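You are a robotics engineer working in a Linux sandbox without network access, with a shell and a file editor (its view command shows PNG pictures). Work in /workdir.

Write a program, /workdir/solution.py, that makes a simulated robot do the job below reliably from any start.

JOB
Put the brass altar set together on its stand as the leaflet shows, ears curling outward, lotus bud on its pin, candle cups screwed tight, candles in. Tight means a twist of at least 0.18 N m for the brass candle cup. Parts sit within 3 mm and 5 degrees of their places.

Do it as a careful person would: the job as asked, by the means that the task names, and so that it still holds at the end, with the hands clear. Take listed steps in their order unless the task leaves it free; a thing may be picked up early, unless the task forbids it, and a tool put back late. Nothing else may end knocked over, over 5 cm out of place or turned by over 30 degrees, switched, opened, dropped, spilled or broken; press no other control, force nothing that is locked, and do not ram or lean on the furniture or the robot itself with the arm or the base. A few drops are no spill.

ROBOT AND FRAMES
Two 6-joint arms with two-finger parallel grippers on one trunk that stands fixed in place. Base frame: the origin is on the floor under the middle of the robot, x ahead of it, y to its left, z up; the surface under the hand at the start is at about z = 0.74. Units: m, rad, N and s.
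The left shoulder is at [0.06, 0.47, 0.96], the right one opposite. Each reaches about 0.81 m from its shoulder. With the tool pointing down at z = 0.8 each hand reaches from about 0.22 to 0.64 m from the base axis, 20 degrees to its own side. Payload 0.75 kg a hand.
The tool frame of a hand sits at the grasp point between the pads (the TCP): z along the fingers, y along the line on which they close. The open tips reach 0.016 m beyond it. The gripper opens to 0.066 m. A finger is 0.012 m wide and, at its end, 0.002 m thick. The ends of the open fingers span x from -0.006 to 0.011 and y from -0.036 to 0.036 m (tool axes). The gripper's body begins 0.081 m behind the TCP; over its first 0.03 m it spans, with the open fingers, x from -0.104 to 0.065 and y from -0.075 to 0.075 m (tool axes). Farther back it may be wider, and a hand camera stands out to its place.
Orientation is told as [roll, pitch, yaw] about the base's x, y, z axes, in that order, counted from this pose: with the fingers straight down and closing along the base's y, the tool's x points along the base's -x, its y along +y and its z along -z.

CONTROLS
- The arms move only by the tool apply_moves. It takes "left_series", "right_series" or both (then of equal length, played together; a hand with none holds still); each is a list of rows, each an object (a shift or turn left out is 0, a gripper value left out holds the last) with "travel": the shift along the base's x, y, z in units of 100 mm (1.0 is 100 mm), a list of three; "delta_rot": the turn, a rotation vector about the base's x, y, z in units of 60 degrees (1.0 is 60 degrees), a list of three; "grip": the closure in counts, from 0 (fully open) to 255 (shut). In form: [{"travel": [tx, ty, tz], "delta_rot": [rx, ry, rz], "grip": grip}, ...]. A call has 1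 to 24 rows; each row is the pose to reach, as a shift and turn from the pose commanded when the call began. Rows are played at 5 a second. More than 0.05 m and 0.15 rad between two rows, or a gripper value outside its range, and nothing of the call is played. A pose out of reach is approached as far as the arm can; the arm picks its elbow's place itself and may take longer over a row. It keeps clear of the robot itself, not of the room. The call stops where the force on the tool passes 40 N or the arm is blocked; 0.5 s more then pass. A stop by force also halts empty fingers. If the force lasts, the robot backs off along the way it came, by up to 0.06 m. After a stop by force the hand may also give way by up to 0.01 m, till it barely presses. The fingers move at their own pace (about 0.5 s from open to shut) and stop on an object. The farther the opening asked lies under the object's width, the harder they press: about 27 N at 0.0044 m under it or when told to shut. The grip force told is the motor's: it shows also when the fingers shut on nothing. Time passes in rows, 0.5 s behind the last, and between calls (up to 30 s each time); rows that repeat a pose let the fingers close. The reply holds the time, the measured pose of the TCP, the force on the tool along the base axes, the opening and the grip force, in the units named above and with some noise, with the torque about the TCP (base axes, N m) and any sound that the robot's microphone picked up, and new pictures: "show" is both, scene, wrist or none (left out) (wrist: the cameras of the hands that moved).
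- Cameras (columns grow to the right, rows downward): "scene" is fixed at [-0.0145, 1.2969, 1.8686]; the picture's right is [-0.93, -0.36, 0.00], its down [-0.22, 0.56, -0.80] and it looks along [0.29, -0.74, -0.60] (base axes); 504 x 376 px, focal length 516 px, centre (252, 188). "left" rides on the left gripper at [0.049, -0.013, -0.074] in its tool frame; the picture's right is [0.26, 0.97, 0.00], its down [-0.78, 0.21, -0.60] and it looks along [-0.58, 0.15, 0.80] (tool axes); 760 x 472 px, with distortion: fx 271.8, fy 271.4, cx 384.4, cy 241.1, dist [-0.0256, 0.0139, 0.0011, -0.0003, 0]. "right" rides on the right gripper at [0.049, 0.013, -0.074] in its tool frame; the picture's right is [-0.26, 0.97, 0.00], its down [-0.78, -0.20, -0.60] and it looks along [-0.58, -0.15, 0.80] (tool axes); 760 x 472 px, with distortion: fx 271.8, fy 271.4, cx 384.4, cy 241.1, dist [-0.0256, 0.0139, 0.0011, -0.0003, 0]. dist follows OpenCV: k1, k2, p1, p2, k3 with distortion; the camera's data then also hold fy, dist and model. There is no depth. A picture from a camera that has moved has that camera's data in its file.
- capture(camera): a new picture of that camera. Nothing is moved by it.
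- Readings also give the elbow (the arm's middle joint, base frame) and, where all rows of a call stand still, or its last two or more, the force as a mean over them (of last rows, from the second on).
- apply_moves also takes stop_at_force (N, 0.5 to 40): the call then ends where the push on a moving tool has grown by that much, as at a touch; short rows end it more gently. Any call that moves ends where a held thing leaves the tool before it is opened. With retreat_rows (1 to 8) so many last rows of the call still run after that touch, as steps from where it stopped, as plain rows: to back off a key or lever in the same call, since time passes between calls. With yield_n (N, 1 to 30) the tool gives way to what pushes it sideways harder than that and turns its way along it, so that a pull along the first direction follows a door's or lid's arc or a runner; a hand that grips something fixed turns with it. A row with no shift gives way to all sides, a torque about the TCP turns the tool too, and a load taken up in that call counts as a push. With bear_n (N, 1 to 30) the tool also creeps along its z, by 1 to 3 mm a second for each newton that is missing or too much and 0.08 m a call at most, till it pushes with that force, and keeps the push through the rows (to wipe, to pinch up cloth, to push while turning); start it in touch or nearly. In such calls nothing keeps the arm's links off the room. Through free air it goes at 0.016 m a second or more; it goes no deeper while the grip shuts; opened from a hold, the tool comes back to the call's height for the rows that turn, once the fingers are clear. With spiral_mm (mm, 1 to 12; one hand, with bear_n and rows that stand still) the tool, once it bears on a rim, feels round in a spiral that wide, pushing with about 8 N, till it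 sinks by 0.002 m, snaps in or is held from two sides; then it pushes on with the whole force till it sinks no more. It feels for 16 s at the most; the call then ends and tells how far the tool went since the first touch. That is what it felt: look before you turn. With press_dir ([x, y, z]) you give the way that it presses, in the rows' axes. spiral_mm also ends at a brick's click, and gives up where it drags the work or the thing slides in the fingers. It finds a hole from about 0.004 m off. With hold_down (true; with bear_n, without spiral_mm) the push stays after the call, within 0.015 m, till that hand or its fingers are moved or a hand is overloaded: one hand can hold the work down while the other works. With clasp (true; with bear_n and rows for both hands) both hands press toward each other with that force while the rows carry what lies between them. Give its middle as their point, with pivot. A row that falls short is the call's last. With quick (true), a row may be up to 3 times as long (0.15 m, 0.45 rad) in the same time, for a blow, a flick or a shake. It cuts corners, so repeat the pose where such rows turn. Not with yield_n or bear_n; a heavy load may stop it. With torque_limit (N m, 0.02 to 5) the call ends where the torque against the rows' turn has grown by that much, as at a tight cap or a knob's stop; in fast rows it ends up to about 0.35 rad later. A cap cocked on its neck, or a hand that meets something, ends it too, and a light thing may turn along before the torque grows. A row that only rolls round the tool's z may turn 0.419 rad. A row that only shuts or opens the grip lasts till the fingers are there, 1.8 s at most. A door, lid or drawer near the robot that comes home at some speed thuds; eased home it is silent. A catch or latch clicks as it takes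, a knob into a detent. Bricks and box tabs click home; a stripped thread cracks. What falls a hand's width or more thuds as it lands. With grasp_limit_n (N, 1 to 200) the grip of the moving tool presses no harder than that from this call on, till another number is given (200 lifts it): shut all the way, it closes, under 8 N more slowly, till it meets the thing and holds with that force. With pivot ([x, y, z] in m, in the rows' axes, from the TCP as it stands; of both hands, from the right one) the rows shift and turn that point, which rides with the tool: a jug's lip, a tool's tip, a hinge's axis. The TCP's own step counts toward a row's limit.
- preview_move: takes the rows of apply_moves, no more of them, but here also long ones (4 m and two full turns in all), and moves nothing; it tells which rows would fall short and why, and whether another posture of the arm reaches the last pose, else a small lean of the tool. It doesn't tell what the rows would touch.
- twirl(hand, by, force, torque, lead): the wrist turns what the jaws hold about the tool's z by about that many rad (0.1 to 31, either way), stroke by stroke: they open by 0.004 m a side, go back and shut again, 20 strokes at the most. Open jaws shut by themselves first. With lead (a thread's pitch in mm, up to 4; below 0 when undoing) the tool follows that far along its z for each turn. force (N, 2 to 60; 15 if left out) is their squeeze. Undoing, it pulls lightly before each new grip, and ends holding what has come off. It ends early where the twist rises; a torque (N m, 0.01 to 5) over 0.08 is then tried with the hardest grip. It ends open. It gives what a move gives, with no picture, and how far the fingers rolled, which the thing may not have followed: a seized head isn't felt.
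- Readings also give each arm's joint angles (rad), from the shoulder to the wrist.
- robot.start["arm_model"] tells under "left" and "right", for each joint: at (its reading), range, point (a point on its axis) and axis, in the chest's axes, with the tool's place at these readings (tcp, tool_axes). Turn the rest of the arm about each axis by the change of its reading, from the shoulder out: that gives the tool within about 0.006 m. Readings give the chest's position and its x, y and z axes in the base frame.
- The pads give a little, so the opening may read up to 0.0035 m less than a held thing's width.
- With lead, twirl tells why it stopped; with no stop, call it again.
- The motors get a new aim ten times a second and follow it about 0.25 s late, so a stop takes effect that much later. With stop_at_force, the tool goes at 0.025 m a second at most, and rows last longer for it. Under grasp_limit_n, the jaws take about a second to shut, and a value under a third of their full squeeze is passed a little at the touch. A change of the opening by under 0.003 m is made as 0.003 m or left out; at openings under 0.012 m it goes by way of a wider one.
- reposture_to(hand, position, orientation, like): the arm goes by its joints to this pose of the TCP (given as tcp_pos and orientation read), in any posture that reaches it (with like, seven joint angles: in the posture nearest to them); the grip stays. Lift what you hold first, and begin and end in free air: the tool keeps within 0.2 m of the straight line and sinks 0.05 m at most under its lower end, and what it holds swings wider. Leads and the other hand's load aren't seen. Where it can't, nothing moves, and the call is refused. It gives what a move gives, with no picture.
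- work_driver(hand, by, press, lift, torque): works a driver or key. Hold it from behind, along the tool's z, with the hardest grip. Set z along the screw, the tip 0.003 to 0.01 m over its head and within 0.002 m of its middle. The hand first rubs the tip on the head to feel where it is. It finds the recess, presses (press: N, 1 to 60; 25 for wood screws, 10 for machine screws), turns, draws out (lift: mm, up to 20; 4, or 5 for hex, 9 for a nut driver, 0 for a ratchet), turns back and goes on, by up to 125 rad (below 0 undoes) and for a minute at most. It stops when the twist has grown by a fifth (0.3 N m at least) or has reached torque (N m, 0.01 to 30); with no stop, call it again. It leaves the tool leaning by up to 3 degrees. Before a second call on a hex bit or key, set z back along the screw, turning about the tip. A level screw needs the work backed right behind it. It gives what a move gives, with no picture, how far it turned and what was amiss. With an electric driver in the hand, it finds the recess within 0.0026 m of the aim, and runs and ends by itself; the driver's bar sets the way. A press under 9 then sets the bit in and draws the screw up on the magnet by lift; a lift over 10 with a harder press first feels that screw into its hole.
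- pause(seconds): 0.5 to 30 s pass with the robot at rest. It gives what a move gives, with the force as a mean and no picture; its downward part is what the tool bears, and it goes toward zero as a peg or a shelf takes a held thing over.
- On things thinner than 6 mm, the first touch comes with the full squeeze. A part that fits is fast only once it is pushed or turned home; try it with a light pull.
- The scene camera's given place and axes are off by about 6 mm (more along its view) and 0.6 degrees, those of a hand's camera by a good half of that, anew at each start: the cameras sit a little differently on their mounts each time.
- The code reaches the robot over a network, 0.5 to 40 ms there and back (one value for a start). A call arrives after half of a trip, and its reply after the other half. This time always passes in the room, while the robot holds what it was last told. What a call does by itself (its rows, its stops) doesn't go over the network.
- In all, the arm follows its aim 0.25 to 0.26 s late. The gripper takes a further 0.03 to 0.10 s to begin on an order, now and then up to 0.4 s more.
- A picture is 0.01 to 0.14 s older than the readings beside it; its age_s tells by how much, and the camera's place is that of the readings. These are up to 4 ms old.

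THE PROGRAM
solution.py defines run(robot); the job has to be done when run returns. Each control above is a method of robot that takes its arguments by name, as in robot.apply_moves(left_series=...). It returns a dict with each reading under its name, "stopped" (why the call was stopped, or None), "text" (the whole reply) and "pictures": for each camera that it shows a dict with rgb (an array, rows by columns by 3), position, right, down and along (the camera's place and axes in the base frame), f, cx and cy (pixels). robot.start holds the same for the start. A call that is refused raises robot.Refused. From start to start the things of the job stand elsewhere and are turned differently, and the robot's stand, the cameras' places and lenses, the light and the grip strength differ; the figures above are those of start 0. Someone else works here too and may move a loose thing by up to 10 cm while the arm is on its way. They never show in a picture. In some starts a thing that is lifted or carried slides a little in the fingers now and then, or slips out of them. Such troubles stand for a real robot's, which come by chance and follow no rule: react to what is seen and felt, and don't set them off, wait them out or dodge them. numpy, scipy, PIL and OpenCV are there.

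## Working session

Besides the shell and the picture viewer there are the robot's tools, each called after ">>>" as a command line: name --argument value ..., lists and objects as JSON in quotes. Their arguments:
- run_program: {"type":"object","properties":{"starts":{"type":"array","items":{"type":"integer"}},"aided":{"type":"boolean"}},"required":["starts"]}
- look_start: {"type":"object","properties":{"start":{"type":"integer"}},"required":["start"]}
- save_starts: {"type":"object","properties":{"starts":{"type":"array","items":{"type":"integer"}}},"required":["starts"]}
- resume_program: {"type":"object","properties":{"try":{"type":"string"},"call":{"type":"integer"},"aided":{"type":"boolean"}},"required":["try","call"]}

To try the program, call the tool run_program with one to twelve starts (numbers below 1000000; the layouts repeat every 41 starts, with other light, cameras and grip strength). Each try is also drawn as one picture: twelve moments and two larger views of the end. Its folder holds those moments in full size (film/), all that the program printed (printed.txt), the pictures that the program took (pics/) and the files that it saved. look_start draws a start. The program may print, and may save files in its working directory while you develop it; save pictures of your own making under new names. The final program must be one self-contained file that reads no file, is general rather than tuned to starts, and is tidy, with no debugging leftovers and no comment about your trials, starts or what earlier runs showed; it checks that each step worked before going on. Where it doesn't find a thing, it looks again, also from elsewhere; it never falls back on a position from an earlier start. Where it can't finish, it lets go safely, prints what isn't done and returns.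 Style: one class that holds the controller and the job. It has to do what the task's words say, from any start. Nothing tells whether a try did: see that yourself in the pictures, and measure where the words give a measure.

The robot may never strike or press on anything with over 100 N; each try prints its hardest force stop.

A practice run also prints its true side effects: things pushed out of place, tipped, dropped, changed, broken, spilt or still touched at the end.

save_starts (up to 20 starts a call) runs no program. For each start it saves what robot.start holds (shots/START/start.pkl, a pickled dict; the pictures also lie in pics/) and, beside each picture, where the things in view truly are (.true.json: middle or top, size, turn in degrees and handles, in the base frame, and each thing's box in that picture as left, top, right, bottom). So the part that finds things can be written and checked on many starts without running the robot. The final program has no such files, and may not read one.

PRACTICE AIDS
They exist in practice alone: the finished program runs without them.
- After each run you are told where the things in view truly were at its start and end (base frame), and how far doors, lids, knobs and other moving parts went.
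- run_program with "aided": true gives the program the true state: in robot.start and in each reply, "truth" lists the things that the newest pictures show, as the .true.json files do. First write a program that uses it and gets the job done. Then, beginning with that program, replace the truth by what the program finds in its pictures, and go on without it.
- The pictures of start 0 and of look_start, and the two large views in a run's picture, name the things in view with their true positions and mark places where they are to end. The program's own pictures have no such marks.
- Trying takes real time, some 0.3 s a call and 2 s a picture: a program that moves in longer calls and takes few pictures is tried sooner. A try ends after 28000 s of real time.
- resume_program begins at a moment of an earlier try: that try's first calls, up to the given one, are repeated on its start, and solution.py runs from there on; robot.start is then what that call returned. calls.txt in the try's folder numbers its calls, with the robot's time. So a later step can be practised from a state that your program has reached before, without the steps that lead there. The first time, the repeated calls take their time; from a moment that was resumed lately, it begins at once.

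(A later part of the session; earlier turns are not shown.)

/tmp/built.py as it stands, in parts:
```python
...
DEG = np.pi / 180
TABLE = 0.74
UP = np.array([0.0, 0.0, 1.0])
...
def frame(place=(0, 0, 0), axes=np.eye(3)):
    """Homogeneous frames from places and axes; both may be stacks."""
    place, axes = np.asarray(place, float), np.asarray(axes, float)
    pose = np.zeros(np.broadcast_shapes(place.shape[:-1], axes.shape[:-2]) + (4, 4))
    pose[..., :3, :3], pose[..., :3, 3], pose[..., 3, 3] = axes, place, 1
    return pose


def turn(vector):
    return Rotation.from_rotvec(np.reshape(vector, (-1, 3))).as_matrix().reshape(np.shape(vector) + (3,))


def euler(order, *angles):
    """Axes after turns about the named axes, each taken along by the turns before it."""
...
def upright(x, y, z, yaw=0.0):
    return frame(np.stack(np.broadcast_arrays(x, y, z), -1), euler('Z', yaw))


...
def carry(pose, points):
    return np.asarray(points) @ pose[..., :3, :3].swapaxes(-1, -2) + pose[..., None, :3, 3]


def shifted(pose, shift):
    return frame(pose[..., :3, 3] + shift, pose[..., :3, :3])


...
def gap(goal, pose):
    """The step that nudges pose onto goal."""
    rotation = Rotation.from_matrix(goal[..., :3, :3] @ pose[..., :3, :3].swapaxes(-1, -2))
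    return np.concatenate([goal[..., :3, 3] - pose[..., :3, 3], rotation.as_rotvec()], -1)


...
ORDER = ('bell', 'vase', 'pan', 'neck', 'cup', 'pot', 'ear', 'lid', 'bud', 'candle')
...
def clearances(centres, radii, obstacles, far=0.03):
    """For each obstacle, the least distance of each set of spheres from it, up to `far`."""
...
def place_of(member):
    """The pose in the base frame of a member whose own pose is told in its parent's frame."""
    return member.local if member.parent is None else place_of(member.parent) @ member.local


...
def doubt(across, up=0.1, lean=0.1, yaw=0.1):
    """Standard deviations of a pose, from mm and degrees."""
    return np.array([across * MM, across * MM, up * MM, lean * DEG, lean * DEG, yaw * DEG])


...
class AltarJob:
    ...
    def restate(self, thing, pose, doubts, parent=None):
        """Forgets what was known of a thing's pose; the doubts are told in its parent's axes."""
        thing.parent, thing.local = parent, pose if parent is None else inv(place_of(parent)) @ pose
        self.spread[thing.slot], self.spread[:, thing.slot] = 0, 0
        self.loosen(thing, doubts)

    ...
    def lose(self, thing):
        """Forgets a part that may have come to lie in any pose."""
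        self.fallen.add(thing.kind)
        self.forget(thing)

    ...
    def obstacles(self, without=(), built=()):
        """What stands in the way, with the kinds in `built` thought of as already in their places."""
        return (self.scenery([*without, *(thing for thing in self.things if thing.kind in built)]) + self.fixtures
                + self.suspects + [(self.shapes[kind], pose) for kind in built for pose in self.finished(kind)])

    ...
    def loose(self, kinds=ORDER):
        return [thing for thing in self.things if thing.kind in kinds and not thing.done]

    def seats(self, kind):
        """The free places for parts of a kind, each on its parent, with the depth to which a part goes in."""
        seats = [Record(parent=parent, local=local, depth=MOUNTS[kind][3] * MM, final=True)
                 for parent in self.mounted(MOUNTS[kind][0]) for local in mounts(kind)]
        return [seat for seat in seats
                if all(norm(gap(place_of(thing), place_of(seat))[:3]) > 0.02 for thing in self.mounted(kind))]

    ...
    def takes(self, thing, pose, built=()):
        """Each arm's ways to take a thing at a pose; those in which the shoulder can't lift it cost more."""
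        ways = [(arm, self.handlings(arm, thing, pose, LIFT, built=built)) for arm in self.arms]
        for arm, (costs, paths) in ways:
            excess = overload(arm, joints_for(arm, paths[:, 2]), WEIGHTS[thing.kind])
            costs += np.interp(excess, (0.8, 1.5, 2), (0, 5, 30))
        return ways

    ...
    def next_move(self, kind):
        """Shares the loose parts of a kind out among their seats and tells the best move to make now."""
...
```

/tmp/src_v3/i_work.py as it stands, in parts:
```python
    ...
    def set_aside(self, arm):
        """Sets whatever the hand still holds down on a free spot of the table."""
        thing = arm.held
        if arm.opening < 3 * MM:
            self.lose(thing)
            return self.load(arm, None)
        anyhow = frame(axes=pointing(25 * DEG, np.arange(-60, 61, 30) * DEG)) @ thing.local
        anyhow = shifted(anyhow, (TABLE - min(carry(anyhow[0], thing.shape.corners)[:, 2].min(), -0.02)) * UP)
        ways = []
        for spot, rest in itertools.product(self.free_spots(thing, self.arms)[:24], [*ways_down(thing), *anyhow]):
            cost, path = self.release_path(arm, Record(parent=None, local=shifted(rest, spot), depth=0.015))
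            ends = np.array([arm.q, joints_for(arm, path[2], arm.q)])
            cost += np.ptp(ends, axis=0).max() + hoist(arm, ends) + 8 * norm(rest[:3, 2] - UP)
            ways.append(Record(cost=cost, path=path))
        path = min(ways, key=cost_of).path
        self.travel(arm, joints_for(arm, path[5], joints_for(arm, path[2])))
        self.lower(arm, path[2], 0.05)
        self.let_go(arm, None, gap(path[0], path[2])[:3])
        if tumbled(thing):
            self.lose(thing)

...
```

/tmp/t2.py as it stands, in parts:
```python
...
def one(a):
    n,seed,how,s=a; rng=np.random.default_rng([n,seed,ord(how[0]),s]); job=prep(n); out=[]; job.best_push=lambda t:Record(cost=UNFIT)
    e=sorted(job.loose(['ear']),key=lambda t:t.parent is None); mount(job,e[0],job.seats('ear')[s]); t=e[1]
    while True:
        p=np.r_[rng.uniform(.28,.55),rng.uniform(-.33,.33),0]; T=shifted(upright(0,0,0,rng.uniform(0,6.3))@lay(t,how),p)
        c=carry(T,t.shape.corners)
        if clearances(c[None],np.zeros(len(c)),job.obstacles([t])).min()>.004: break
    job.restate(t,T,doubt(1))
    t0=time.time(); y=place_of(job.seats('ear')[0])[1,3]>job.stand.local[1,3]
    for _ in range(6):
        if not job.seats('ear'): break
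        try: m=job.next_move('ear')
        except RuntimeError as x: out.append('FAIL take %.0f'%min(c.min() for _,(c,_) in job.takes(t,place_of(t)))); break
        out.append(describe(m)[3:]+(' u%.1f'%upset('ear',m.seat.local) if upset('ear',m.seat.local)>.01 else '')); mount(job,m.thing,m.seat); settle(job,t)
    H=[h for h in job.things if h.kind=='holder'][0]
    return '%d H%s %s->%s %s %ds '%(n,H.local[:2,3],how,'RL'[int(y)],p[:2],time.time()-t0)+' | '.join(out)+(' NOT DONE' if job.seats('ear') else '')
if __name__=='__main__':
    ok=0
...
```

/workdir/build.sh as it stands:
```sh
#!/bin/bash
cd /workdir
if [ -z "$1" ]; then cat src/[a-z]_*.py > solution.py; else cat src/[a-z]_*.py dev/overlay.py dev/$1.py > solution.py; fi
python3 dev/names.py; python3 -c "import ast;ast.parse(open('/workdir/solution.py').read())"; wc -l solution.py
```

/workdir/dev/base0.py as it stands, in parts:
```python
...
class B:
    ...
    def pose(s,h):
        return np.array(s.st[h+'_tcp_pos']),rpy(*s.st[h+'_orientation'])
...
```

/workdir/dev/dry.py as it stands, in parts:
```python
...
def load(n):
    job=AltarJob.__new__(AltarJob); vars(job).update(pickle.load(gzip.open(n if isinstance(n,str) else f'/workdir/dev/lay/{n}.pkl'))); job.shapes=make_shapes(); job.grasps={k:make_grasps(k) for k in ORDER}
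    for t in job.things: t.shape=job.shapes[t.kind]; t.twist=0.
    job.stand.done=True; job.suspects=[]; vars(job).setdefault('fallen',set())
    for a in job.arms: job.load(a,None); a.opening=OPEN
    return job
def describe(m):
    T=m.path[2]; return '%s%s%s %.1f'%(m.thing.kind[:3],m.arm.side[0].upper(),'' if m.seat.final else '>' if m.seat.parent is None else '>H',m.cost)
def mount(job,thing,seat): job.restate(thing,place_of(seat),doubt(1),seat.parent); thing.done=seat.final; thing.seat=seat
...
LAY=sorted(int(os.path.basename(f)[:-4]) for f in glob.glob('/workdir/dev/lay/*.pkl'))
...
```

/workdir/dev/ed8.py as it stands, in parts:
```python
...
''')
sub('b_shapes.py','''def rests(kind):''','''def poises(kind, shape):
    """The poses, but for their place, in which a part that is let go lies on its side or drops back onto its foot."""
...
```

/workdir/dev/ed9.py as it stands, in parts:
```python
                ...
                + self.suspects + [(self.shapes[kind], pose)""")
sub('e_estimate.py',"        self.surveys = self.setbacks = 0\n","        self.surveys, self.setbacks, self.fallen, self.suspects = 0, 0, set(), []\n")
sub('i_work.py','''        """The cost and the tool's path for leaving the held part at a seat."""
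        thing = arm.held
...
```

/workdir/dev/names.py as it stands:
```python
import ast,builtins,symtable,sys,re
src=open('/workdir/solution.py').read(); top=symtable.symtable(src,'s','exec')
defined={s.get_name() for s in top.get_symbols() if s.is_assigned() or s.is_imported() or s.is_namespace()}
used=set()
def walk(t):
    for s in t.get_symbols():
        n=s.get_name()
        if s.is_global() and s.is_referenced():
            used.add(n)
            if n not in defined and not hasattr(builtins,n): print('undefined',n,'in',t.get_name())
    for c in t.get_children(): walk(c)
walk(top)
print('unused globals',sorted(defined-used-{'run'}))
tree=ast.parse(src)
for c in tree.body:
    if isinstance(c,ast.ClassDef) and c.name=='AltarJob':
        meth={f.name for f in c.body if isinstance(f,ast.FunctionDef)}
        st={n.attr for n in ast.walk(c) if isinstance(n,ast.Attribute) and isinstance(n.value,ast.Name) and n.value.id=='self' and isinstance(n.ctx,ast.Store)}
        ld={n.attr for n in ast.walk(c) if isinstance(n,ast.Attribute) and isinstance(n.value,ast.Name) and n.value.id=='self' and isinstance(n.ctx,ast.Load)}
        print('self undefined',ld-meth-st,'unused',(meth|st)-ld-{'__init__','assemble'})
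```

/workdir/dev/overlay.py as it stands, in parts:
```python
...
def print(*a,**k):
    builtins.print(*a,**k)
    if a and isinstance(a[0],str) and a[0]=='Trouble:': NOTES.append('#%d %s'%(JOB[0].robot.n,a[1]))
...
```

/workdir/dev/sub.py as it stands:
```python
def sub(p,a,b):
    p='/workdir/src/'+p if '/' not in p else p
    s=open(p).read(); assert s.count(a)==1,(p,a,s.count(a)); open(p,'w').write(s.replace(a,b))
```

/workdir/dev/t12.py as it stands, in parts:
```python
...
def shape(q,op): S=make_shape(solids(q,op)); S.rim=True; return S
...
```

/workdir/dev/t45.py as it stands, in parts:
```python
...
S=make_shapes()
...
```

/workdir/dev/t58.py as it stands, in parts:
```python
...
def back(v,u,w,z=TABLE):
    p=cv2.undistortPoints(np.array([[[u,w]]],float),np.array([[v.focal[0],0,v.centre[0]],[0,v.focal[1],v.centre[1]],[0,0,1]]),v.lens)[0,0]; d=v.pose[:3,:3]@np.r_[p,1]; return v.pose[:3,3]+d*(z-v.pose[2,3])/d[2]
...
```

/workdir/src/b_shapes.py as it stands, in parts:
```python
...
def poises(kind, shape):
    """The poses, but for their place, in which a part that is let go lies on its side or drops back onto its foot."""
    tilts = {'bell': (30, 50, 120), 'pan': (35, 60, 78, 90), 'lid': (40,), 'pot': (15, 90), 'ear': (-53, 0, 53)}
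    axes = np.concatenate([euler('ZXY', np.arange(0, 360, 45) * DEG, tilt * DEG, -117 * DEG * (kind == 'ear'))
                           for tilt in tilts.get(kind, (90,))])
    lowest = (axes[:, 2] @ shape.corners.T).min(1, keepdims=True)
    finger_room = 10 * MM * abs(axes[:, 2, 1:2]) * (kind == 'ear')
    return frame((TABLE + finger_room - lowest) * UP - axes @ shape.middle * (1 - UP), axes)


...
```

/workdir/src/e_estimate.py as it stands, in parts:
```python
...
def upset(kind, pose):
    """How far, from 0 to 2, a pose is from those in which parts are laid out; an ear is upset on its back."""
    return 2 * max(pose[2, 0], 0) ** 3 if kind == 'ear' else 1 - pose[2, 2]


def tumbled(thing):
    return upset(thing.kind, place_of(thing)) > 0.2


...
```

```bash
cd /workdir/dev; timeout 560 python3 /tmp/t2.py 0 A,B v | grep -v ' 0s ear[LR] [0-9.]*$' | cut -c1-150
```

```text
0 H[ 0.4  -0.38] A->L [0.35 0.01] 0s L 2.7
0 H[ 0.4  -0.38] A->R [ 0.29 -0.32] 4s R>H 17.6 | R>H 7.4 | R 3.5
0 H[ 0.4  -0.38] B->L [0.36 0.06] 13s L> 25.9 | R>H 19.0 | R> 10.0 | L 1.4
0 H[ 0.4  -0.38] B->R [ 0.3  -0.25] 0s R 1.4
1 H[ 0.24 -0.33] A->L [0.38 0.21] 0s L 1.7
1 H[ 0.24 -0.33] A->R [0.34 0.26] 4s L> 15.7 | R>H 8.3 | R 2.5
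1 H[ 0.24 -0.33] B->L [ 0.36 -0.18] 4s R> 16.1 | R>H 8.5 | R 3.0
1 H[ 0.24 -0.33] B->R [ 0.5  -0.33] 0s R 1.6
2 H[ 0.23 -0.33] A->L [ 0.52 -0.14] 7s FAIL take 100 NOT DONE
2 H[ 0.23 -0.33] A->R [ 0.31 -0.1 ] 6s R> 17.8 | R>H 10.0 | R 4.2
2 H[ 0.23 -0.33] B->L [ 0.45 -0.27] 14s R> 27.1 | R>H 19.5 | R>H 10.5 | R 2.5
2 H[ 0.23 -0.33] B->R [ 0.46 -0.3 ] 0s R 1.3
3 H[ 0.31 -0.25] A->L [0.42 0.32] 0s L 2.9
3 H[ 0.31 -0.25] A->R [0.36 0.1 ] 12s L> 24.6 | R>H 16.9 | R>H 7.1 | R 3.0
3 H[ 0.31 -0.25] B->L [ 0.53 -0.29] 12s R>H 23.5 | R>H 14.6 | R> 7.6 | L 1.6
3 H[ 0.31 -0.25] B->R [0.48 0.29] 0s L 1.7
4 H[ 0.42 -0.2 ] A->L [0.5  0.03] 7s FAIL take 100 NOT DONE
4 H[ 0.42 -0.2 ] A->R [ 0.55 -0.32] 5s R>H 18.8 | R>H 8.5 | R 4.5
4 H[ 0.42 -0.2 ] B->L [ 0.29 -0.33] 17s R> 31.2 | R>H 23.8 | R>H 14.8 | R> 7.3 | L 1.8
4 H[ 0.42 -0.2 ] B->R [ 0.41 -0.05] 0s L 2.0
5 H[ 0.3  -0.43] A->L [0.33 0.22] 0s L 1.9
5 H[ 0.3  -0.43] A->R [0.36 0.24] 3s L> 14.4 | R>H 6.9 | R 1.4
5 H[ 0.3  -0.43] B->L [0.4 0.2] 3s L> 14.3 | R>H 6.8 | R 1.2
5 H[ 0.3  -0.43] B->R [0.48 0.19] 0s L> 5.8 | R 1.4
6 H[ 0.3 -0.3] A->L [ 0.54 -0.21] 7s FAIL take 100 NOT DONE
6 H[ 0.3 -0.3] A->R [0.37 0.28] 10s L> 23.9 | R>H 16.4 | R>H 7.1 | R 2.9
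6 H[ 0.3 -0.3] B->L [ 0.48 -0.31] 10s R>H 23.9 | R>H 14.8 | R> 7.0 | L 1.2
6 H[ 0.3 -0.3] B->R [ 0.51 -0.3 ] 0s R 1.6
7 H[ 0.35 -0.37] A->L [ 0.52 -0.32] 0s R 1.7
7 H[ 0.35 -0.37] A->R [0.54 0.25] 4s L> 15.1 | R>H 7.5 | R 1.9
7 H[ 0.35 -0.37] B->L [0.42 0.26] 4s L> 15.6 | R>H 7.9 | R 1.9
7 H[ 0.35 -0.37] B->R [ 0.52 -0.32] 0s R 1.3
8 H[ 0.42 -0.25] A->L [0.4  0.02] 0s L 2.9
8 H[ 0.42 -0.25] A->R [0.52 0.3 ] 6s L> 17.6 | R>H 10.1 | R 4.1
8 H[ 0.42 -0.25] B->L [0.44 0.14] 6s R>H 19.1 | R> 7.8 | L 1.4
8 H[ 0.42 -0.25] B->R [0.37 0.19] 0s L 3.0
9 H[ 0.36 -0.31] A->L [0.46 0.32] 0s L 1.5
9 H[ 0.36 -0.31] A->R [0.54 0.29] 10s L> 22.2 | R>H 14.4 | R 3.9
9 H[ 0.36 -0.31] B->L [0.4  0.03] 8s FAIL take 100 NOT DONE
9 H[ 0.36 -0.31] B->R [0.31 0.01] 0s R> 5.9 | R 1.5
10 H[ 0.41 -0.35] A->L [0.46 0.28] 0s L 1.9
10 H[ 0.41 -0.35] A->R [0.42 0.06] 6s L> 18.5 | R>H 10.9 | R 3.8
10 H[ 0.41 -0.35] B->L [ 0.49 -0.24] 14s R> 25.7 | R>H 17.7 | R> 9.3 | L 1.5
10 H[ 0.41 -0.35] B->R [ 0.32 -0.17] 0s R 1.3
11 H[ 0.31 -0.41] A->L [0.38 0.1 ] 0s L 1.6
11 H[ 0.31 -0.41] A->R [0.45 0.18] 4s L> 14.3 | R>H 7.0 | R 1.4
11 H[ 0.31 -0.41] B->L [0.28 0.33] 4s L> 15.1 | R>H 7.1 | R 1.5
11 H[ 0.31 -0.41] B->R [0.34 0.21] 0s L> 5.5 | R 1.6
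12 H[ 0.35 -0.2 ] A->L [ 0.35 -0.07] 0s R> 7.1 | L 1.5
12 H[ 0.35 -0.2 ] A->R [ 0.53 -0.27] 2s R>H 11.8 | R 3.8
12 H[ 0.35 -0.2 ] B->L [ 0.54 -0.28] 10s R>H 23.2 | R> 13.1 | L 5.2
12 H[ 0.35 -0.2 ] B->R [ 0.44 -0.32] 0s R 1.3
13 H[ 0.36 -0.33] A->L [0.53 0.28] 0s L> 6.5 | L 1.5
13 H[ 0.36 -0.33] A->R [0.31 0.26] 4s L> 14.9 | R>H 7.4 | R 1.8
13 H[ 0.36 -0.33] B->L [0.28 0.  ] 4s R> 14.9 | R>H 7.4 | R 1.6
13 H[ 0.36 -0.33] B->R [0.31 0.31] 0s L> 5.3 | R 1.4
14 H[ 0.35 -0.37] A->L [ 0.34 -0.18] 0s R 2.2
14 H[ 0.35 -0.37] A->R [0.42 0.2 ] 6s L> 17.2 | R>H 9.8 | R 3.9
14 H[ 0.35 -0.37] B->L [0.36 0.18] 14s L> 24.8 | R>H 17.3 | R> 8.3 | L 1.2
14 H[ 0.35 -0.37] B->R [0.35 0.04] 0s R 1.7
15 H[ 0.32 -0.25] A->L [ 0.35 -0.03] 0s R> 5.7 | L 1.5
15 H[ 0.32 -0.25] A->R [0.37 0.01] 5s R>H 17.7 | R>H 7.1 | R 3.0
15 H[ 0.32 -0.25] B->L [ 0.34 -0.03] 20s R> 32.2 | R>H 24.8 | R>H 16.1 | R> 8.6 | L 2.6
15 H[ 0.32 -0.25] B->R [0.35 0.29] 0s L 2.9
22 H[ 0.39 -0.33] A->L [ 0.44 -0.21] 0s R> 5.6 | L 1.6
22 H[ 0.39 -0.33] A->R [0.33 0.12] 6s L> 19.5 | R>H 11.4 | R 3.7
22 H[ 0.39 -0.33] B->L [0.45 0.1 ] 12s L> 25.4 | R>H 17.9 | R> 8.5 | L 1.3
22 H[ 0.39 -0.33] B->R [ 0.28 -0.03] 0s R 1.4
36 H[ 0.41 -0.28] A->L [ 0.28 -0.16] 0s R> 5.4 | L 1.5
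36 H[ 0.41 -0.28] A->R [ 0.49 -0.29] 1s R>H 10.7 | R 4.1
36 H[ 0.41 -0.28] B->L [ 0.41 -0.08] 12s R> 25.3 | R>H 17.7 | R> 7.8 | L 1.7
36 H[ 0.41 -0.28] B->R [ 0.44 -0.16] 7s FAIL take 100 NOT DONE
ok 67
```

```bash
cd /workdir/dev; timeout 570 python3 /tmp/t2.py 0 back,arch v | grep -v ' 0s [LR] [0-9.]*$' | cut -c1-150
```

```text
0 H[ 0.4  -0.38] back->L [0.3  0.11] 3s L> 10.1 u0.3 | L 1.8
0 H[ 0.4  -0.38] back->R [0.42 0.2 ] 4s L> 10.9 u0.3 | L> 6.0 | R 1.6
0 H[ 0.4  -0.38] arch->L [ 0.3  -0.08] 5s R>H 17.2 | R> 8.0 | L 1.3
0 H[ 0.4  -0.38] arch->R [0.38 0.16] 8s FAIL take 0 NOT DONE
1 H[ 0.24 -0.33] back->L [0.32 0.01] 5s FAIL take 100 NOT DONE
1 H[ 0.24 -0.33] back->R [ 0.47 -0.31] 5s R> 9.9 u0.3 | R 1.7
1 H[ 0.24 -0.33] arch->R [0.31 0.15] 8s FAIL take 0 NOT DONE
2 H[ 0.23 -0.33] back->L [ 0.45 -0.3 ] 4s R> 12.5 u0.3 | R 3.0
2 H[ 0.23 -0.33] back->R [0.42 0.25] 4s L> 12.6 u0.3 | L 1.7
3 H[ 0.31 -0.25] back->L [0.41 0.31] 3s L> 10.1 u0.3 | L 1.2
3 H[ 0.31 -0.25] back->R [0.32 0.12] 3s L> 10.5 u0.3 | L 1.6
3 H[ 0.31 -0.25] arch->L [ 0.44 -0.2 ] 8s FAIL take 100 NOT DONE
3 H[ 0.31 -0.25] arch->R [ 0.36 -0.19] 0s R>H 7.1 | R 3.0
4 H[ 0.42 -0.2 ] back->L [0.28 0.2 ] 3s L> 10.6 u0.3 | L 1.2
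4 H[ 0.42 -0.2 ] back->R [0.34 0.18] 3s L> 10.2 u0.3 | L 1.5
4 H[ 0.42 -0.2 ] arch->L [0.29 0.32] 7s FAIL take 0 NOT DONE
4 H[ 0.42 -0.2 ] arch->R [ 0.3  -0.06] 1s R>H 9.4 | R 4.5
5 H[ 0.3  -0.43] back->L [0.37 0.1 ] 3s L> 10.4 u0.3 | L 2.9
5 H[ 0.3  -0.43] back->R [0.45 0.08] 5s L> 11.5 u0.3 | L> 5.7 | R 1.4
5 H[ 0.3  -0.43] arch->L [0.33 0.18] 8s FAIL take 0 NOT DONE
6 H[ 0.3 -0.3] back->L [ 0.28 -0.09] 4s R> 16.0 u0.3 | L 2.1
6 H[ 0.3 -0.3] back->R [ 0.54 -0.2 ] 4s R> 11.2 u0.3 | R 1.2
6 H[ 0.3 -0.3] arch->L [ 0.38 -0.14] 5s R>H 16.8 | R> 7.0 | L 1.2
6 H[ 0.3 -0.3] arch->R [ 0.34 -0.3 ] 8s FAIL take 100 NOT DONE
7 H[ 0.35 -0.37] back->L [ 0.31 -0.01] 3s L> 10.3 u0.3 | L 1.2
7 H[ 0.35 -0.37] back->R [0.54 0.23] 5s L> 11.5 u0.3 | L> 5.6 | R 1.3
7 H[ 0.35 -0.37] arch->L [0.33 0.29] 8s FAIL take 0 NOT DONE
7 H[ 0.35 -0.37] arch->R [ 0.3  -0.25] 0s R>H 6.5 | R 1.6
8 H[ 0.42 -0.25] back->L [0.47 0.09] 4s L> 11.8 u0.3 | L 1.8
8 H[ 0.42 -0.25] back->R [0.51 0.3 ] 4s L> 11.2 u0.3 | R 1.5
8 H[ 0.42 -0.25] arch->L [0.47 0.12] 4s R>H 15.8 | R> 7.7 | L 1.4
8 H[ 0.42 -0.25] arch->R [0.33 0.23] 8s FAIL take 0 NOT DONE
9 H[ 0.36 -0.31] back->L [ 0.32 -0.26] 22s R> 24.8 u0.3 | L> 29.3 | R>H 21.9 | R> 12.3 | L 1.2
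9 H[ 0.36 -0.31] back->R [0.34 0.25] 5s L> 11.5 u0.3 | L 2.7
9 H[ 0.36 -0.31] arch->L [0.34 0.29] 8s FAIL take 0 NOT DONE
9 H[ 0.36 -0.31] arch->R [0.34 0.19] 8s FAIL take 2 NOT DONE
10 H[ 0.41 -0.35] back->L [0.53 0.27] 3s L> 10.2 u0.3 | L 1.3
10 H[ 0.41 -0.35] back->R [ 0.29 -0.19] 4s R> 11.1 u0.3 | R 2.6
10 H[ 0.41 -0.35] arch->L [0.32 0.02] 5s R>H 17.0 | R> 8.7 | L 1.3
10 H[ 0.41 -0.35] arch->R [0.41 0.25] 8s FAIL take 0 NOT DONE
11 H[ 0.31 -0.41] back->L [ 0.38 -0.01] 5s FAIL take 100 NOT DONE
11 H[ 0.31 -0.41] back->R [0.42 0.33] 5s L> 14.6 u0.3 | R 2.7
11 H[ 0.31 -0.41] arch->R [0.28 0.13] 8s FAIL take 0 NOT DONE
12 H[ 0.35 -0.2 ] back->L [ 0.33 -0.09] 5s L> 12.1 u0.3 | L 1.2
12 H[ 0.35 -0.2 ] back->R [0.33 0.  ] 3s L> 10.3 u0.3 | L 2.4
12 H[ 0.35 -0.2 ] arch->R [0.39 0.01] 8s FAIL take 1 NOT DONE
13 H[ 0.36 -0.33] back->L [0.39 0.04] 5s FAIL take 100 NOT DONE
13 H[ 0.36 -0.33] back->R [0.33 0.32] 6s L> 13.4 u0.3 | L> 5.7 | R 1.4
13 H[ 0.36 -0.33] arch->R [0.32 0.07] 0s R>H 6.6 | R 1.6
14 H[ 0.35 -0.37] back->L [ 0.34 -0.14] 5s R> 11.9 u0.3 | L 1.8
14 H[ 0.35 -0.37] back->R [0.39 0.16] 4s L> 11.0 u0.3 | R 2.0
14 H[ 0.35 -0.37] arch->L [0.4  0.18] 8s FAIL take 0 NOT DONE
14 H[ 0.35 -0.37] arch->R [ 0.3  -0.27] 2s R>H 12.0 | R 3.5
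15 H[ 0.32 -0.25] back->L [0.34 0.31] 4s L> 10.3 u0.3 | L> 5.6 | L 1.5
15 H[ 0.32 -0.25] back->R [ 0.38 -0.12] 5s FAIL take 100 NOT DONE
15 H[ 0.32 -0.25] arch->L [0.34 0.06] 7s R>H 18.9 | R> 8.6 | L 2.6
15 H[ 0.32 -0.25] arch->R [0.37 0.09] 8s FAIL take 0 NOT DONE
22 H[ 0.39 -0.33] back->L [ 0.39 -0.03] 4s R> 10.5 u0.3 | L 1.7
22 H[ 0.39 -0.33] back->R [0.44 0.06] 5s L> 12.3 u0.3 | L> 5.4 | R 1.4
22 H[ 0.39 -0.33] arch->L [ 0.36 -0.12] 4s R>H 14.8 | R> 7.6 | L 1.6
22 H[ 0.39 -0.33] arch->R [ 0.42 -0.17] 1s R>H 9.2 | R 3.7
36 H[ 0.41 -0.28] back->L [0.43 0.17] 4s L> 10.2 u0.3 | L 1.2
36 H[ 0.41 -0.28] back->R [ 0.52 -0.19] 5s R> 11.4 u0.3 | R 1.7
36 H[ 0.41 -0.28] arch->L [0.41 0.14] 8s FAIL take 0 NOT DONE
36 H[ 0.41 -0.28] arch->R [ 0.37 -0.13] 1s R>H 10.2 | R 4.1
ok 52
```

```bash
cd /workdir/dev; python3 - <<'E'
from sub import sub
sub('b_shapes.py','''    axes = np.concatenate([euler('ZXY', np.arange(0, 360, 45) * DEG, tilt * DEG, -117 * DEG * (kind == 'ear'))
                           for tilt in tilts.get(kind, (90,))])
''','''    axes = np.concatenate([euler('ZXY', np.arange(0, 360, 45) * DEG, tilt * DEG, pitch * DEG)
                           for tilt in tilts.get(kind, (90,)) for pitch in ((-118, 62) if kind == 'ear' else (0,))])
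''')
sub('e_estimate.py','''an ear is upset on its back."""
    return 2 * max(pose[2, 0], 0) ** 3 if''','''for an ear, from flat or upright."""
    return 2 * abs(pose[2, 0]) ** 3 if''')
sub('i_work.py','''        if tumbled(thing):
            self.lose(thing)''','''        if tumbled(thing) or thing.kind == 'ear':
            self.lose(thing)''')
E
sed -i "s/63\*DEG/62*DEG/" /tmp/t2.py
timeout 570 python3 /tmp/t2.py 0 arch v | grep -v ' 0s [LR] [0-9.]*$' | cut -c1-150
```

```text
0 H[ 0.4  -0.38] arch->L [ 0.3  -0.08] 4s R> 9.4 u0.3 | L 1.3
0 H[ 0.4  -0.38] arch->R [0.38 0.16] 1s L> 6.7 u0.3 | L> 5.5 | R 1.6
1 H[ 0.24 -0.33] arch->R [0.31 0.15] 1s L> 7.2 u0.3 | L> 5.3 | R 1.3
3 H[ 0.31 -0.25] arch->L [ 0.44 -0.2 ] 7s FAIL take 100 NOT DONE
3 H[ 0.31 -0.25] arch->R [ 0.36 -0.19] 1s R>H 7.1 | R 3.0
4 H[ 0.42 -0.2 ] arch->L [0.29 0.32] 1s L> 6.1 u0.3 | L 1.2
4 H[ 0.42 -0.2 ] arch->R [ 0.3  -0.06] 3s R> 8.6 u0.3 | R> 5.5 | L 1.7
5 H[ 0.3  -0.43] arch->L [0.33 0.18] 2s L> 6.9 u0.3 | R 1.7
6 H[ 0.3 -0.3] arch->L [ 0.38 -0.14] 2s R> 7.8 u0.3 | R> 5.3 | L 1.3
6 H[ 0.3 -0.3] arch->R [ 0.34 -0.3 ] 7s FAIL take 100 NOT DONE
7 H[ 0.35 -0.37] arch->L [0.33 0.29] 2s L> 7.3 u0.3 | L 1.2
7 H[ 0.35 -0.37] arch->R [ 0.3  -0.25] 0s R>H 6.5 | R 1.6
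8 H[ 0.42 -0.25] arch->L [0.47 0.12] 0s L> 7.1 u0.3 | L 2.0
8 H[ 0.42 -0.25] arch->R [0.33 0.23] 1s L> 6.1 u0.3 | L 3.0
9 H[ 0.36 -0.31] arch->L [0.34 0.29] 2s L> 7.9 u0.3 | L 2.2
9 H[ 0.36 -0.31] arch->R [0.34 0.19] 2s L> 8.4 u0.3 | R 2.5
10 H[ 0.41 -0.35] arch->L [0.32 0.02] 0s R> 6.9 u0.3 | L 1.3
10 H[ 0.41 -0.35] arch->R [0.41 0.25] 1s L> 6.1 u0.3 | L> 5.6 | R 1.7
11 H[ 0.31 -0.41] arch->R [0.28 0.13] 2s L> 7.6 u0.3 | L> 5.4 | R 1.6
12 H[ 0.35 -0.2 ] arch->R [0.39 0.01] 2s L> 7.6 u0.3 | L 1.7
13 H[ 0.36 -0.33] arch->R [0.32 0.07] 0s R>H 6.6 | R 1.6
14 H[ 0.35 -0.37] arch->L [0.4  0.18] 1s L> 6.9 u0.3 | L 1.7
14 H[ 0.35 -0.37] arch->R [ 0.3  -0.27] 7s R>H 11.8 | R 3.5
15 H[ 0.32 -0.25] arch->L [0.34 0.06] 2s L> 7.2 u0.3 | L 1.7
15 H[ 0.32 -0.25] arch->R [0.37 0.09] 14s L> 7.2 u0.3 | L> 25.0 | R>H 16.6 | R>H 7.1 | R 3.0
22 H[ 0.39 -0.33] arch->L [ 0.36 -0.12] 0s R> 7.0 u0.3 | L 4.2
22 H[ 0.39 -0.33] arch->R [ 0.42 -0.17] 2s R> 8.4 u0.3 | R 5.3
36 H[ 0.41 -0.28] arch->L [0.41 0.14] 2s L> 7.6 u0.3 | L 1.7
36 H[ 0.41 -0.28] arch->R [ 0.37 -0.13] 2s R> 8.4 u0.3 | R 1.3
ok 34
```

```bash
cd /workdir; ./build.sh e19
```

```text
unused globals []
self undefined set() unused set()
2099 solution.py
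```

>>> resume_program --try "042_start70" --call 1118 --aided true

```text
start 70: the program ran to its end; ended at 2155 s after 449 calls; force stops 0; side effects: none; picture: runs/047_start70/film.png
truly, at the start (base frame, m): brass bell piece middle [0.587, 0.111, 0.755], turned 169.0 degrees; brass vase piece middle [0.326, -0.228, 0.763], turned 142.0 degrees; brass drip pan middle [0.549, 0.229, 0.747], turned -84.0 degrees; brass neck piece middle [0.411, 0.18, 0.752], turned 169.0 degrees; red altar candle middle [0.402, -0.324, 0.775], turned -117.0 degrees; brass censer ear middle [0.488, -0.315, 0.748], turned 35.0 degrees; brass bell piece middle [0.651, -0.338, 0.755], turned 7.0 degrees; brass vase piece middle [0.311, 0.198, 0.763], turned 86.0 degrees; brass drip pan middle [0.488, -0.456, 0.747], turned 163.0 degrees; brass neck piece middle [0.268, -0.283, 0.752], turned 79.0 degrees; red altar candle middle [0.382, -0.363, 0.775], turned -117.0 degrees; brass censer ear middle [0.329, -0.469, 0.774], turned -117.0 degrees; brass censer pot middle [0.264, -0.069, 0.777], turned -69.0 degrees; brass censer lid middle [0.312, 0.105, 0.765], turned -138.0 degrees; brass lotus bud middle [0.353, -0.16, 0.758], turned 12.0 degrees; brass candle cup middle [0.333, 0.36, 0.757], turned -34.0 degrees
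truly, at the end (base frame, m): brass bell piece middle [0.481, 0.094, 0.791], turned -145.0 degrees; brass vase piece middle [0.479, -0.175, 0.828], turned 96.0 degrees; brass drip pan middle [0.48, 0.095, 0.858], turned -88.0 degrees; brass neck piece middle [0.48, 0.094, 0.878], turned 91.0 degrees; red altar candle middle [0.481, 0.095, 0.937], turned -20.0 degrees; brass censer ear middle [0.48, -0.102, 0.846], turned -90.0 degrees; brass bell piece middle [0.479, -0.175, 0.791], turned 44.0 degrees; brass vase piece middle [0.48, 0.094, 0.828], turned 54.0 degrees; brass drip pan middle [0.479, -0.175, 0.858], turned -175.0 degrees; brass neck piece middle [0.479, -0.175, 0.878], turned 60.0 degrees; red altar candle middle [0.479, -0.175, 0.937], turned -133.0 degrees; brass censer ear middle [0.481, 0.021, 0.846], turned 90.0 degrees; brass censer pot middle [0.48, -0.041, 0.807], turned -90.0 degrees; brass censer lid middle [0.481, -0.04, 0.862], turned -90.0 degrees; brass lotus bud middle [0.481, -0.039, 0.895], turned -162.0 degrees; brass candle cup middle [0.48, 0.095, 0.907], turned -164.0 degrees
3] lags -0.10/0.05 0.03/0.04
  look #1560 candle sup 0.78 n71 sur 0.6 step [-0.3 -0.2 -0.6  1.4  0.3  0.1] | stand 0.00 0.0 | at [482.3  94.9 166.6] lean 2.1 true [481.  95.] z[166. 229.] tilt 0 yaw -20.0 
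CK #1560 t=2150 rss 333 
    swing #1561 right q [ 30  24  81  60  48 -69] miss [ 0.2  0.2 -0.3 -0.1  0.4  0.1]
    swing #1562 right q [ 20  11  87  40  57 -46] miss [-0.1 -0.   0.1  0.5 -0.  -0.4]
    swing #1563 right q [ 10  -2  94  20  66 -23] miss [ 0.  -0.   0.1 -0.4 -0.2  0.2]
    swing #1564 right q [  0 -15 100   0  75   0] miss [ 0.  -0.2  0.3 -0.1 -0.4  0.3]
The altar set stands complete.








































































































































































































































































































































































































































































































































































































































































































































































































































































































































































































































































































































































































































































































































































































































































































































































































































































































































































































































































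#1328 the bud has slipped
VERDICT 16 seen, worst 1.8 mm 3 deg, twists ['0.35', '0.34'] OK
```

```bash
cd /workdir; grep -v '^$' runs/047_start70/printed.txt | grep -v swing | cut -c1-190 | head -48; grep -E '^(PICK|SURVEY|Trouble)' runs/047_start70/printed.txt | cut -c1-160
```

```text
CK #1118 t=1561 rss 112 
PICK ear right at [ 530.2 -335.4] cost 10.7 tilt 2 head -5 -> relay [ 254.3 -190.6]
    grip #1126 open 31.4 force 0.1
    glide #1127 z 75.1 err [ 0.3 -1.   0.1 -0.2 -0.1 -0.3] F [-1.6 -0.7 -0.4] lags -0.00/0.05 -0.03/0.06
  look #1128 ear sup 0.70 n152 sur 0.5 step [ 0.2  0.4  0.4 -0.   0.2  0.1] | stand 0.58 0.5 | at [ 530.4 -334.9   10.3] lean 117.8 true [ 548. -335.] z[-16.  42.] tilt 117 yaw -5.0 
    glide #1129 z 45.0 err [ 0.6  0.4 -0.7  0.1  0.   0. ] F [-3.5 -0.5  1.4] lags -0.05/0.04 0.04/0.04
  look #1130 ear sup 0.69 n191 sur 0.7 step [ 0.1  0.1  0.3 -0.1  0.4  0. ] | stand 0.00 0.0 | at [ 530.5 -334.8   10.4] lean 117.9 true [ 548. -335.] z[-16.  42.] tilt 117 yaw -5.0 
    glide #1131 z 27.7 err [ 0.4  0.1 -0.5  0.  -0.2  0.1] F [-4.4 -1.3  1. ] lags -0.06/0.04 0.00/0.05
    glide #1132 z 20.3 err [ 0.5  0.2 -0.6 -0.   0.2 -0.1] F [-4.4 -1.8  1. ] lags -0.10/0.02 0.10/0.03
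    grip #1133 open 15.5 force 32.9
    glide #1134 z 35.2 err [ 1.9  0.1 -0.7 -0.1 -0.  -0. ] F [ 3.6  1.3 -2.7] lags 0.00/0.00 0.00/0.00
    glide #1135 z 50.7 err [ 0.   0.3 -3.3 -0.   0.3  0. ] F [ 4.7  0.8 -3. ] lags -0.21/0.10 0.19/0.10
  look #1136 ear sup 0.59 n180 sur 0.6 step [ 0.3  0.3 -0.2  0.2  0.7 -0.1] | stand 0.00 0.0 | at [ 531.1 -333.5   39. ] lean 118.9 true [ 549. -334.] z[13. 71.] tilt 117 yaw -5.0 
  look #1142 ear sup 0.61 n177 sur 0.6 step [ 0.2 -0.3  0.4 -0.3  0.3  0.5] | stand 0.67 1.3 | at [ 252.9 -191.7   40.5] lean 107.4 true [ 267. -179.] z[18. 66.] tilt 106 yaw -13.0 
    glide #1143 z 35.0 err [-1.1 -0.5 -1.1 -0.  -0.1  0.1] F [0.8 0.3 0. ] lags -0.07/0.10 -0.01/0.05
  look #1144 ear sup 0.62 n179 sur 0.2 step [ 0.  -0.   0.1  0.1  0.1  0.1] | stand 0.64 0.6 | at [ 252.7 -191.4   28.2] lean 106.5 true [ 267. -179.] z[ 6. 53.] tilt 105 yaw -14.0 
    glide #1145 z 28.0 err [ 0.4  1.   0.6  0.   0.1 -0.1] F [-1.9 -1.2  2.1] lags -0.07/0.10 0.03/0.02
    glide #1146 z 28.0 err [-0.3 -0.2 -0.1 -0.  -0.2  0.4] F [ 1.2 -0.3 -1. ] lags -0.07/0.10 0.05/0.04
    glide #1147 z 24.9 err [-0.7  0.  -0.1  0.1 -0.1  0.2] F [-2.1 -0.8  1.6] lags -0.07/0.10 0.05/0.04
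    glide #1148 z 21.9 err [-0.3  0.4  0.3  0.1 -0.1 -0. ] F [-2.1 -0.9  2. ] lags -0.07/0.10 0.05/0.04
    glide #1149 z 18.9 err [-0.3  0.6  0.2  0.1 -0.   0. ] F [-0.7 -1.2  1.8] lags -0.07/0.10 0.05/0.04
    glide #1150 z 15.9 err [ 0.1  0.8  2.7  0.2 -0.1 -0.1] F [-2.1 -3.1  7.4] lags -0.07/0.10 0.05/0.04
  look #1151 ear sup 0.58 n180 sur 0.5 step [ 0.1 -0.1  0.1 -0.2  0.1  0.1] | stand 0.59 0.4 | at [ 254.  -189.7   13.2] lean 106.4 true [ 269. -177.] z[-9. 38.] tilt 105 yaw -14.0 
    glide #1152 z 18.6 err [-1.3  1.   0.2 -0.2  0.3 -0. ] F [-0.3  0.3 -2.6] lags 0.00/0.00 0.00/0.00
    grip #1153 open 30.0 force 0.0
    glide #1154 z 38.4 err [-1.   0.2  0.5 -0.   0.5 -0. ] F [ 0.7  0.7 -3.7] lags -0.04/0.02 0.01/-0.01
    glide #1155 z 56.6 err [ 0.1 -0.3  1.1  0.   0.   0. ] F [-0.9 -0.6 -2. ] lags 0.02/-0.00 -0.00/-0.00
    grip #1164 open 65.9 force 0.1
    grip #1186 open 65.9 force 0.0
SURVEY 5 cpu 88: holder(367,-400) lid(314,104) candle(384,-366) candle(404,-327) bud(354,-161) ear(260,-194)
CK #1222 t=1710 rss 309 
PICK ear right at [ 259.7 -194. ] cost 1.2 tilt 15 head -129 -> seat [480.5 -91. ]
    grip #1226 open 27.0 force 0.1
    glide #1227 z 73.3 err [ 0.2 -1.1 -1.1  0.1 -0.  -0. ] F [ 4.   3.3 -1.7] lags 0.02/0.05 -0.08/0.07
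  look #1228 ear sup 0.70 n133 sur 0.6 step [-0.7  0.5  0.3 -0.1  0.  -0.1] | stand 0.72 0.4 | at [ 259.1 -193.6    9.4] lean 90.0 true [ 275. -183.] z[ 0. 16.] tilt 90 yaw -17.0 
    glide #1229 z 44.2 err [-1.4  0.1  1.1 -0.1 -0.   0.2] F [ 0.8 -0.1  1.7] lags 0.08/0.08 -0.13/0.04
  look #1230 ear sup 0.69 n162 sur 0.4 step [-0.2  0.1  0.1 -0.2  0.  -0.1] | stand 0.75 0.9 | at [ 258.9 -193.6    9.4] lean 90.1 true [ 275. -183.] z[ 0. 16.] tilt 90 yaw -17.0 
    glide #1231 z 27.5 err [ 0.2  0.1 -0.2  0.1  0.3 -0.2] F [0.1 0.1 1.7] lags 0.06/0.07 -0.09/0.06
    glide #1232 z 20.3 err [ 1.1  0.6  0.1 -0.3 -0.1  0.3] F [1.4 0.8 1.4] lags 0.01/0.05 0.04/0.10
    grip #1233 open 9.2 force 33.5
    glide #1234 z 35.0 err [-0.8 -1.  -0.8 -0.3  0.2  0.1] F [ 0.7  0.  -3.6] lags 0.00/0.00 0.00/0.00
    glide #1235 z 50.5 err [-0.4 -0.8  0.7 -0.4  0.3  0.1] F [-0.3  0.2 -3.7] lags -0.03/0.02 0.11/-0.06
  look #1236 ear sup 0.67 n146 sur 0.7 step [-0.2  0.2  0.3 -1.2  0.8  0.2] | stand 0.78 0.2 | at [ 259.  -194.9   41.6] lean 91.9 true [ 275. -184.] z[32. 48.] tilt 90 yaw -17.0 
  look #1241 ear sup 0.65 n148 sur 0.5 step [ 0.2 -0.   0.   0.1  0.4  0.1] | stand 0.75 0.4 | at [480.  -93.7 125.2] lean 1.1 true [ 480. -105.] z[110. 170.] tilt 1 yaw -91.0 
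    glide #1242 z 139.2 err [-0.9 -1.1 -0.6 -0.1 -0.  -0.1] F [-1.6 -3.4  1.4] lags 0.03/0.06 -0.14/0.05
  look #1243 ear sup 0.65 n147 sur 0.2 step [-0.1  0.  -0.1  0.   0.3  0. ] | stand 0.73 0.2 | at [479.6 -91.6 116.2] lean 0.2 true [ 480. -103.] z[101. 161.] tilt 2 yaw -90.0 
    glide #1244 z 132.1 err [ 0.4 -0.3 -0.6 -0.2 -0.2 -0.2] F [-1.3 -3.   1.5] lags -0.03/0.04 -0.11/0.03
    glide #1245 z 128.5 err [-0.2  0.8  0.6  0.3 -0.3  0. ] F [ 0.2 -0.6  1.5] lags -0.03/0.04 -0.11/0.03
PICK ear right at [ 530.2 -335.4] cost 10.7 tilt 2 head -5 -> relay [ 254.3 -190.6]
SURVEY 5 cpu 88: holder(367,-400) lid(314,104) candle(384,-366) candle(404,-327) bud(354,-161) ear(260,-194)
PICK ear right at [ 259.7 -194. ] cost 1.2 tilt 15 head -129 -> seat [480.5 -91. ]
PICK lid right at [313.9 103.8] cost 0.4 tilt 30 head 42 -> seat [480.7 -42.4]
PICK bud left at [ 354.2 -161. ] cost 0.2 tilt 37 head -67 -> seat [480.9 -42.3]
Trouble: the bud has slipped
SURVEY 6 cpu 42: holder(367,-400) candle(384,-366) candle(403,-327) bud(352,-162)
PICK bud right at [ 351.7 -162.4] cost 2.4 tilt 33 head -36 -> seat [481.2 -41.7]
PICK candle right at [ 383.5 -366.3] cost 0.4 tilt 12 head 57 -> seat [ 479.5 -176.9]
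PICK candle right at [ 403.5 -327. ] cost 0.6 tilt 51 head -19 -> seat [481.6  93.1]
```

```bash
cd /workdir; cp /tmp/t2.py dev/dry_ear.py; cat > dev/dry_fall.py <<'E'
from dry import *
def com(S,cache={}):
    k=S.radius
    if k not in cache:
        P=np.random.default_rng(0).random((60000,3))*np.ptp(S.corners,axis=0)+S.corners.min(0)
        ins=np.any([(P@h.equations[:,:3].T+h.equations[:,3]).max(1)<0 for h in map(ConvexHull,S.solids)],0); c=P[ins].mean(0)
        cache[k]=np.where(abs(c)<5e-4,0,c)
    return cache[k]
def rest(S,R,p):
    c=com(S); D=turn(.01*euler('Z',np.arange(0,6.28,.05))[:,:,0])
    for _ in range(500):
        h=lambda R:(R[...,2,:]@(c-S.corners).T).max(-1); i=h(D@R).argmin()
        if h(D[i]@R)>h(R)-1e-7: break
        R=D[i]@R
    return frame((p-R@c)*(1-UP)+(TABLE-(S.corners@R[2]).min())*UP,R)
def one(a):
    n,seed,kind=a; rng=np.random.default_rng([n,seed,len(kind),ord(kind[1])]); job=load(n); out=[]
    for k in ORDER[:ORDER.index(kind)]:
        for t in job.loose([k]): mount(job,t,job.seats(k)[0])
    e=job.loose([kind]); t=e[-1]
    if len(e)>1: mount(job,e[0],job.seats(kind)[rng.integers(2)])
    while True:
        p=np.r_[rng.uniform(.28,.56),rng.uniform(-.36,.36),0]; T=rest(t.shape,Rotation.random(random_state=rng).as_matrix(),p)
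        c=carry(T,t.shape.corners)
        if clearances(c[None],np.zeros(len(c)),job.obstacles([t])).min()>.001 and (T[2,2]<.9 or kind=='ear'): break
    job.restate(t,T,doubt(1)); t0=time.time(); tilt=lambda T:'%.0f'%np.degrees(np.arccos(np.clip(T[2,2],-1,1))); out.append(tilt(T))
    for _ in range(7):
        if not job.seats(kind): break
        try: m=job.next_move(kind)
        except RuntimeError as x: out.append('FAIL take %.0f'%min(c.min() for _,(c,_) in job.takes(t,place_of(t)))); break
        if not m.seat:
            d=gap(m.path[5],m.path[2])[:3]; out.append('push %.0f take %.0f'%(m.cost,min(c.min() for _,(c,_) in job.takes(t,place_of(t))))); job.restate(t,shifted(place_of(t),d*(1-.01/norm(d))*.8),doubt(1))
            if sum('push' in o for o in out)>1: break
            continue
        out.append(describe(m)[3:]+('' if m.seat.final else '@'+tilt(m.seat.local))); mount(job,m.thing,m.seat)
        if not m.seat.parent: T=place_of(t); job.restate(t,rest(t.shape,T[:3,:3],carry(T,com(t.shape)[None])[0]),doubt(1))
    return '%d %s %s %ds '%(n,kind,p[:2],time.time()-t0)+' | '.join(out)+(' NOT DONE' if job.seats(kind) else '')
if __name__=='__main__':
    for r in Pool(2).imap(one,[(n,int(sys.argv[1]),k) for n in LAY for k in sys.argv[2].split(',')]): print(r,flush=True)
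E
cd dev; (nohup python3 dry_fall.py 0 bell,vase,pan,neck,cup,pot,lid,bud,candle > /tmp/fall0.txt 2>&1 &) ; sleep 560; wc -l /tmp/fall0.txt; grep NOT /tmp/fall0.txt
```

```text
27 /tmp/fall0.txt
0 lid [ 0.5  -0.34] 106s 136 | push 18 take 100 | push 14 take 100 NOT DONE
1 pot [0.52 0.17] 51s 91 | push 25 take 100 | push 17 take 100 NOT DONE
```

```bash
sleep 560; cat /tmp/fall0.txt | cut -c1-150
```

```text
0 bell [ 0.34 -0.24] 0s 84 | R 4.9
0 vase [0.37 0.23] 0s 75 | L 0.8
0 pan [ 0.36 -0.15] 87s 180 | L> 11.8@90 | L 0.7
0 neck [ 0.34 -0.24] 0s 91 | R 1.7
0 cup [0.55 0.36] 0s 85 | L 0.9
0 pot [0.46 0.35] 3s 92 | L 7.5
0 lid [ 0.5  -0.34] 106s 136 | push 18 take 100 | push 14 take 100 NOT DONE
0 bud [0.33 0.2 ] 0s 77 | L 2.8
0 candle [0.39 0.31] 0s 90 | L 5.9
1 bell [0.32 0.19] 259s 120 | push 14 take 100 | L> 11.8@50 | R 1.9
1 vase [0.52 0.25] 0s 75 | L 0.4
1 pan [0.35 0.28] 97s 180 | L> 14.6@78 | R 0.4
1 neck [0.32 0.19] 18s 91 | L> 14.5@90 | R 1.5
1 cup [ 0.29 -0.26] 24s 180 | R> 10.8@90 | R 0.2
1 pot [0.52 0.17] 51s 91 | push 25 take 100 | push 17 take 100 NOT DONE
1 lid [0.35 0.17] 0s 119 | L 6.2
1 bud [ 0.29 -0.32] 75s 130 | push 24 take 100 | R 8.2
1 candle [0.34 0.2 ] 0s 90 | L 3.6
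2 bell [0.3  0.29] 1s 120 | L 5.4
2 vase [ 0.41 -0.29] 1s 92 | R 0.6
2 pan [ 0.31 -0.23] 97s 180 | R> 11.5@78 | R 1.7
2 neck [0.3  0.29] 1s 91 | L 1.6
2 cup [ 0.51 -0.14] 92s 180 | push 13 take 2 | R> 11.3@90 | R 0.5
2 pot [ 0.35 -0.34] 4s 91 | R 8.5
2 lid [ 0.36 -0.32] 0s 119 | R 4.4
2 bud [0.37 0.24] 1s 130 | L 3.7
2 candle [0.55 0.31] 0s 90 | L 3.8
3 bell [ 0.38 -0.02] 108s 120 | R> 12.2@50 | R 1.9
3 vase [ 0.32 -0.03] 1s 92 | L 3.9
3 pan [0.37 0.29] 83s 180 | L> 10.1@78 | R 0.2
3 neck [ 0.38 -0.02] 1s 91 | R 5.2
3 cup [0.39 0.24] 0s 85 | L 5.0
3 pot [0.3  0.15] 83s 180 | push 26 take 100 | push 24 take 100 NOT DONE
3 lid [ 0.52 -0.3 ] 0s 119 | R 6.4
3 bud [0.49 0.32] 0s 100 | L 0.7
3 candle [ 0.54 -0.2 ] 0s 90 | R 3.6
4 bell [0.32 0.18] 57s 120 | L> 12.6@30 | L 4.9
4 vase [ 0.51 -0.28] 0s 92 | R 4.2
4 pan [0.29 0.33] 77s 180 | L> 11.5@78 | L 0.1
4 neck [0.32 0.18] 0s 91 | L 1.8
4 cup [0.29 0.03] 1s 85 | R 0.5
4 pot [0.47 0.05] 42s 180 | push 30 take 100 | push 28 take 100 NOT DONE
4 lid [ 0.48 -0.13] 95s 136 | push 24 take 100 | push 18 take 100 NOT DONE
4 bud [ 0.38 -0.3 ] 0s 77 | R 5.1
4 candle [ 0.34 -0.06] 0s 90 | L 3.6
5 bell [0.38 0.2 ] 23s 84 | L> 7.3@30 | R 2.8
5 vase [0.43 0.17] 0s 92 | L 1.0
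5 pan [0.48 0.22] 81s 180 | L> 11.3@78 | R 1.9
5 neck [0.38 0.2 ] 18s 91 | L> 13.7@90 | R 2.7
5 cup [0.53 0.22] 7s 85 | L> 4.4@0 | R 0.5
5 pot [0.47 0.26] 0s 61 | L> 4.5@15 | R 1.3
5 lid [0.42 0.17] 17s 119 | L> 8.1@40 | R 0.3
5 bud [0.32 0.29] 0s 100 | L 0.9
5 candle [0.55 0.28] 8s 90 | L> 7.8@0 | R 0.1
6 bell [ 0.37 -0.2 ] 100s 120 | R> 11.0@50 | L 1.9
6 vase [ 0.51 -0.34] 0s 75 | R 2.8
6 pan [0.34 0.11] 85s 180 | R> 10.7@90 | R 0.3
6 neck [ 0.37 -0.2 ] 18s 180 | R> 12.7@90 | R 1.9
6 cup [0.48 0.25] 1s 85 | L 3.9
6 pot [0.3  0.11] 54s 92 | push 25 take 100 | push 23 take 100 NOT DONE
6 lid [0.45 0.32] 126s 136 | push 18 take 100 | push 17 take 100 NOT DONE
6 bud [0.48 0.23] 0s 130 | L 3.7
6 candle [ 0.38 -0.23] 0s 90 | R 4.2
7 bell [0.47 0.21] 97s 120 | L> 11.0@50 | R 1.9
```

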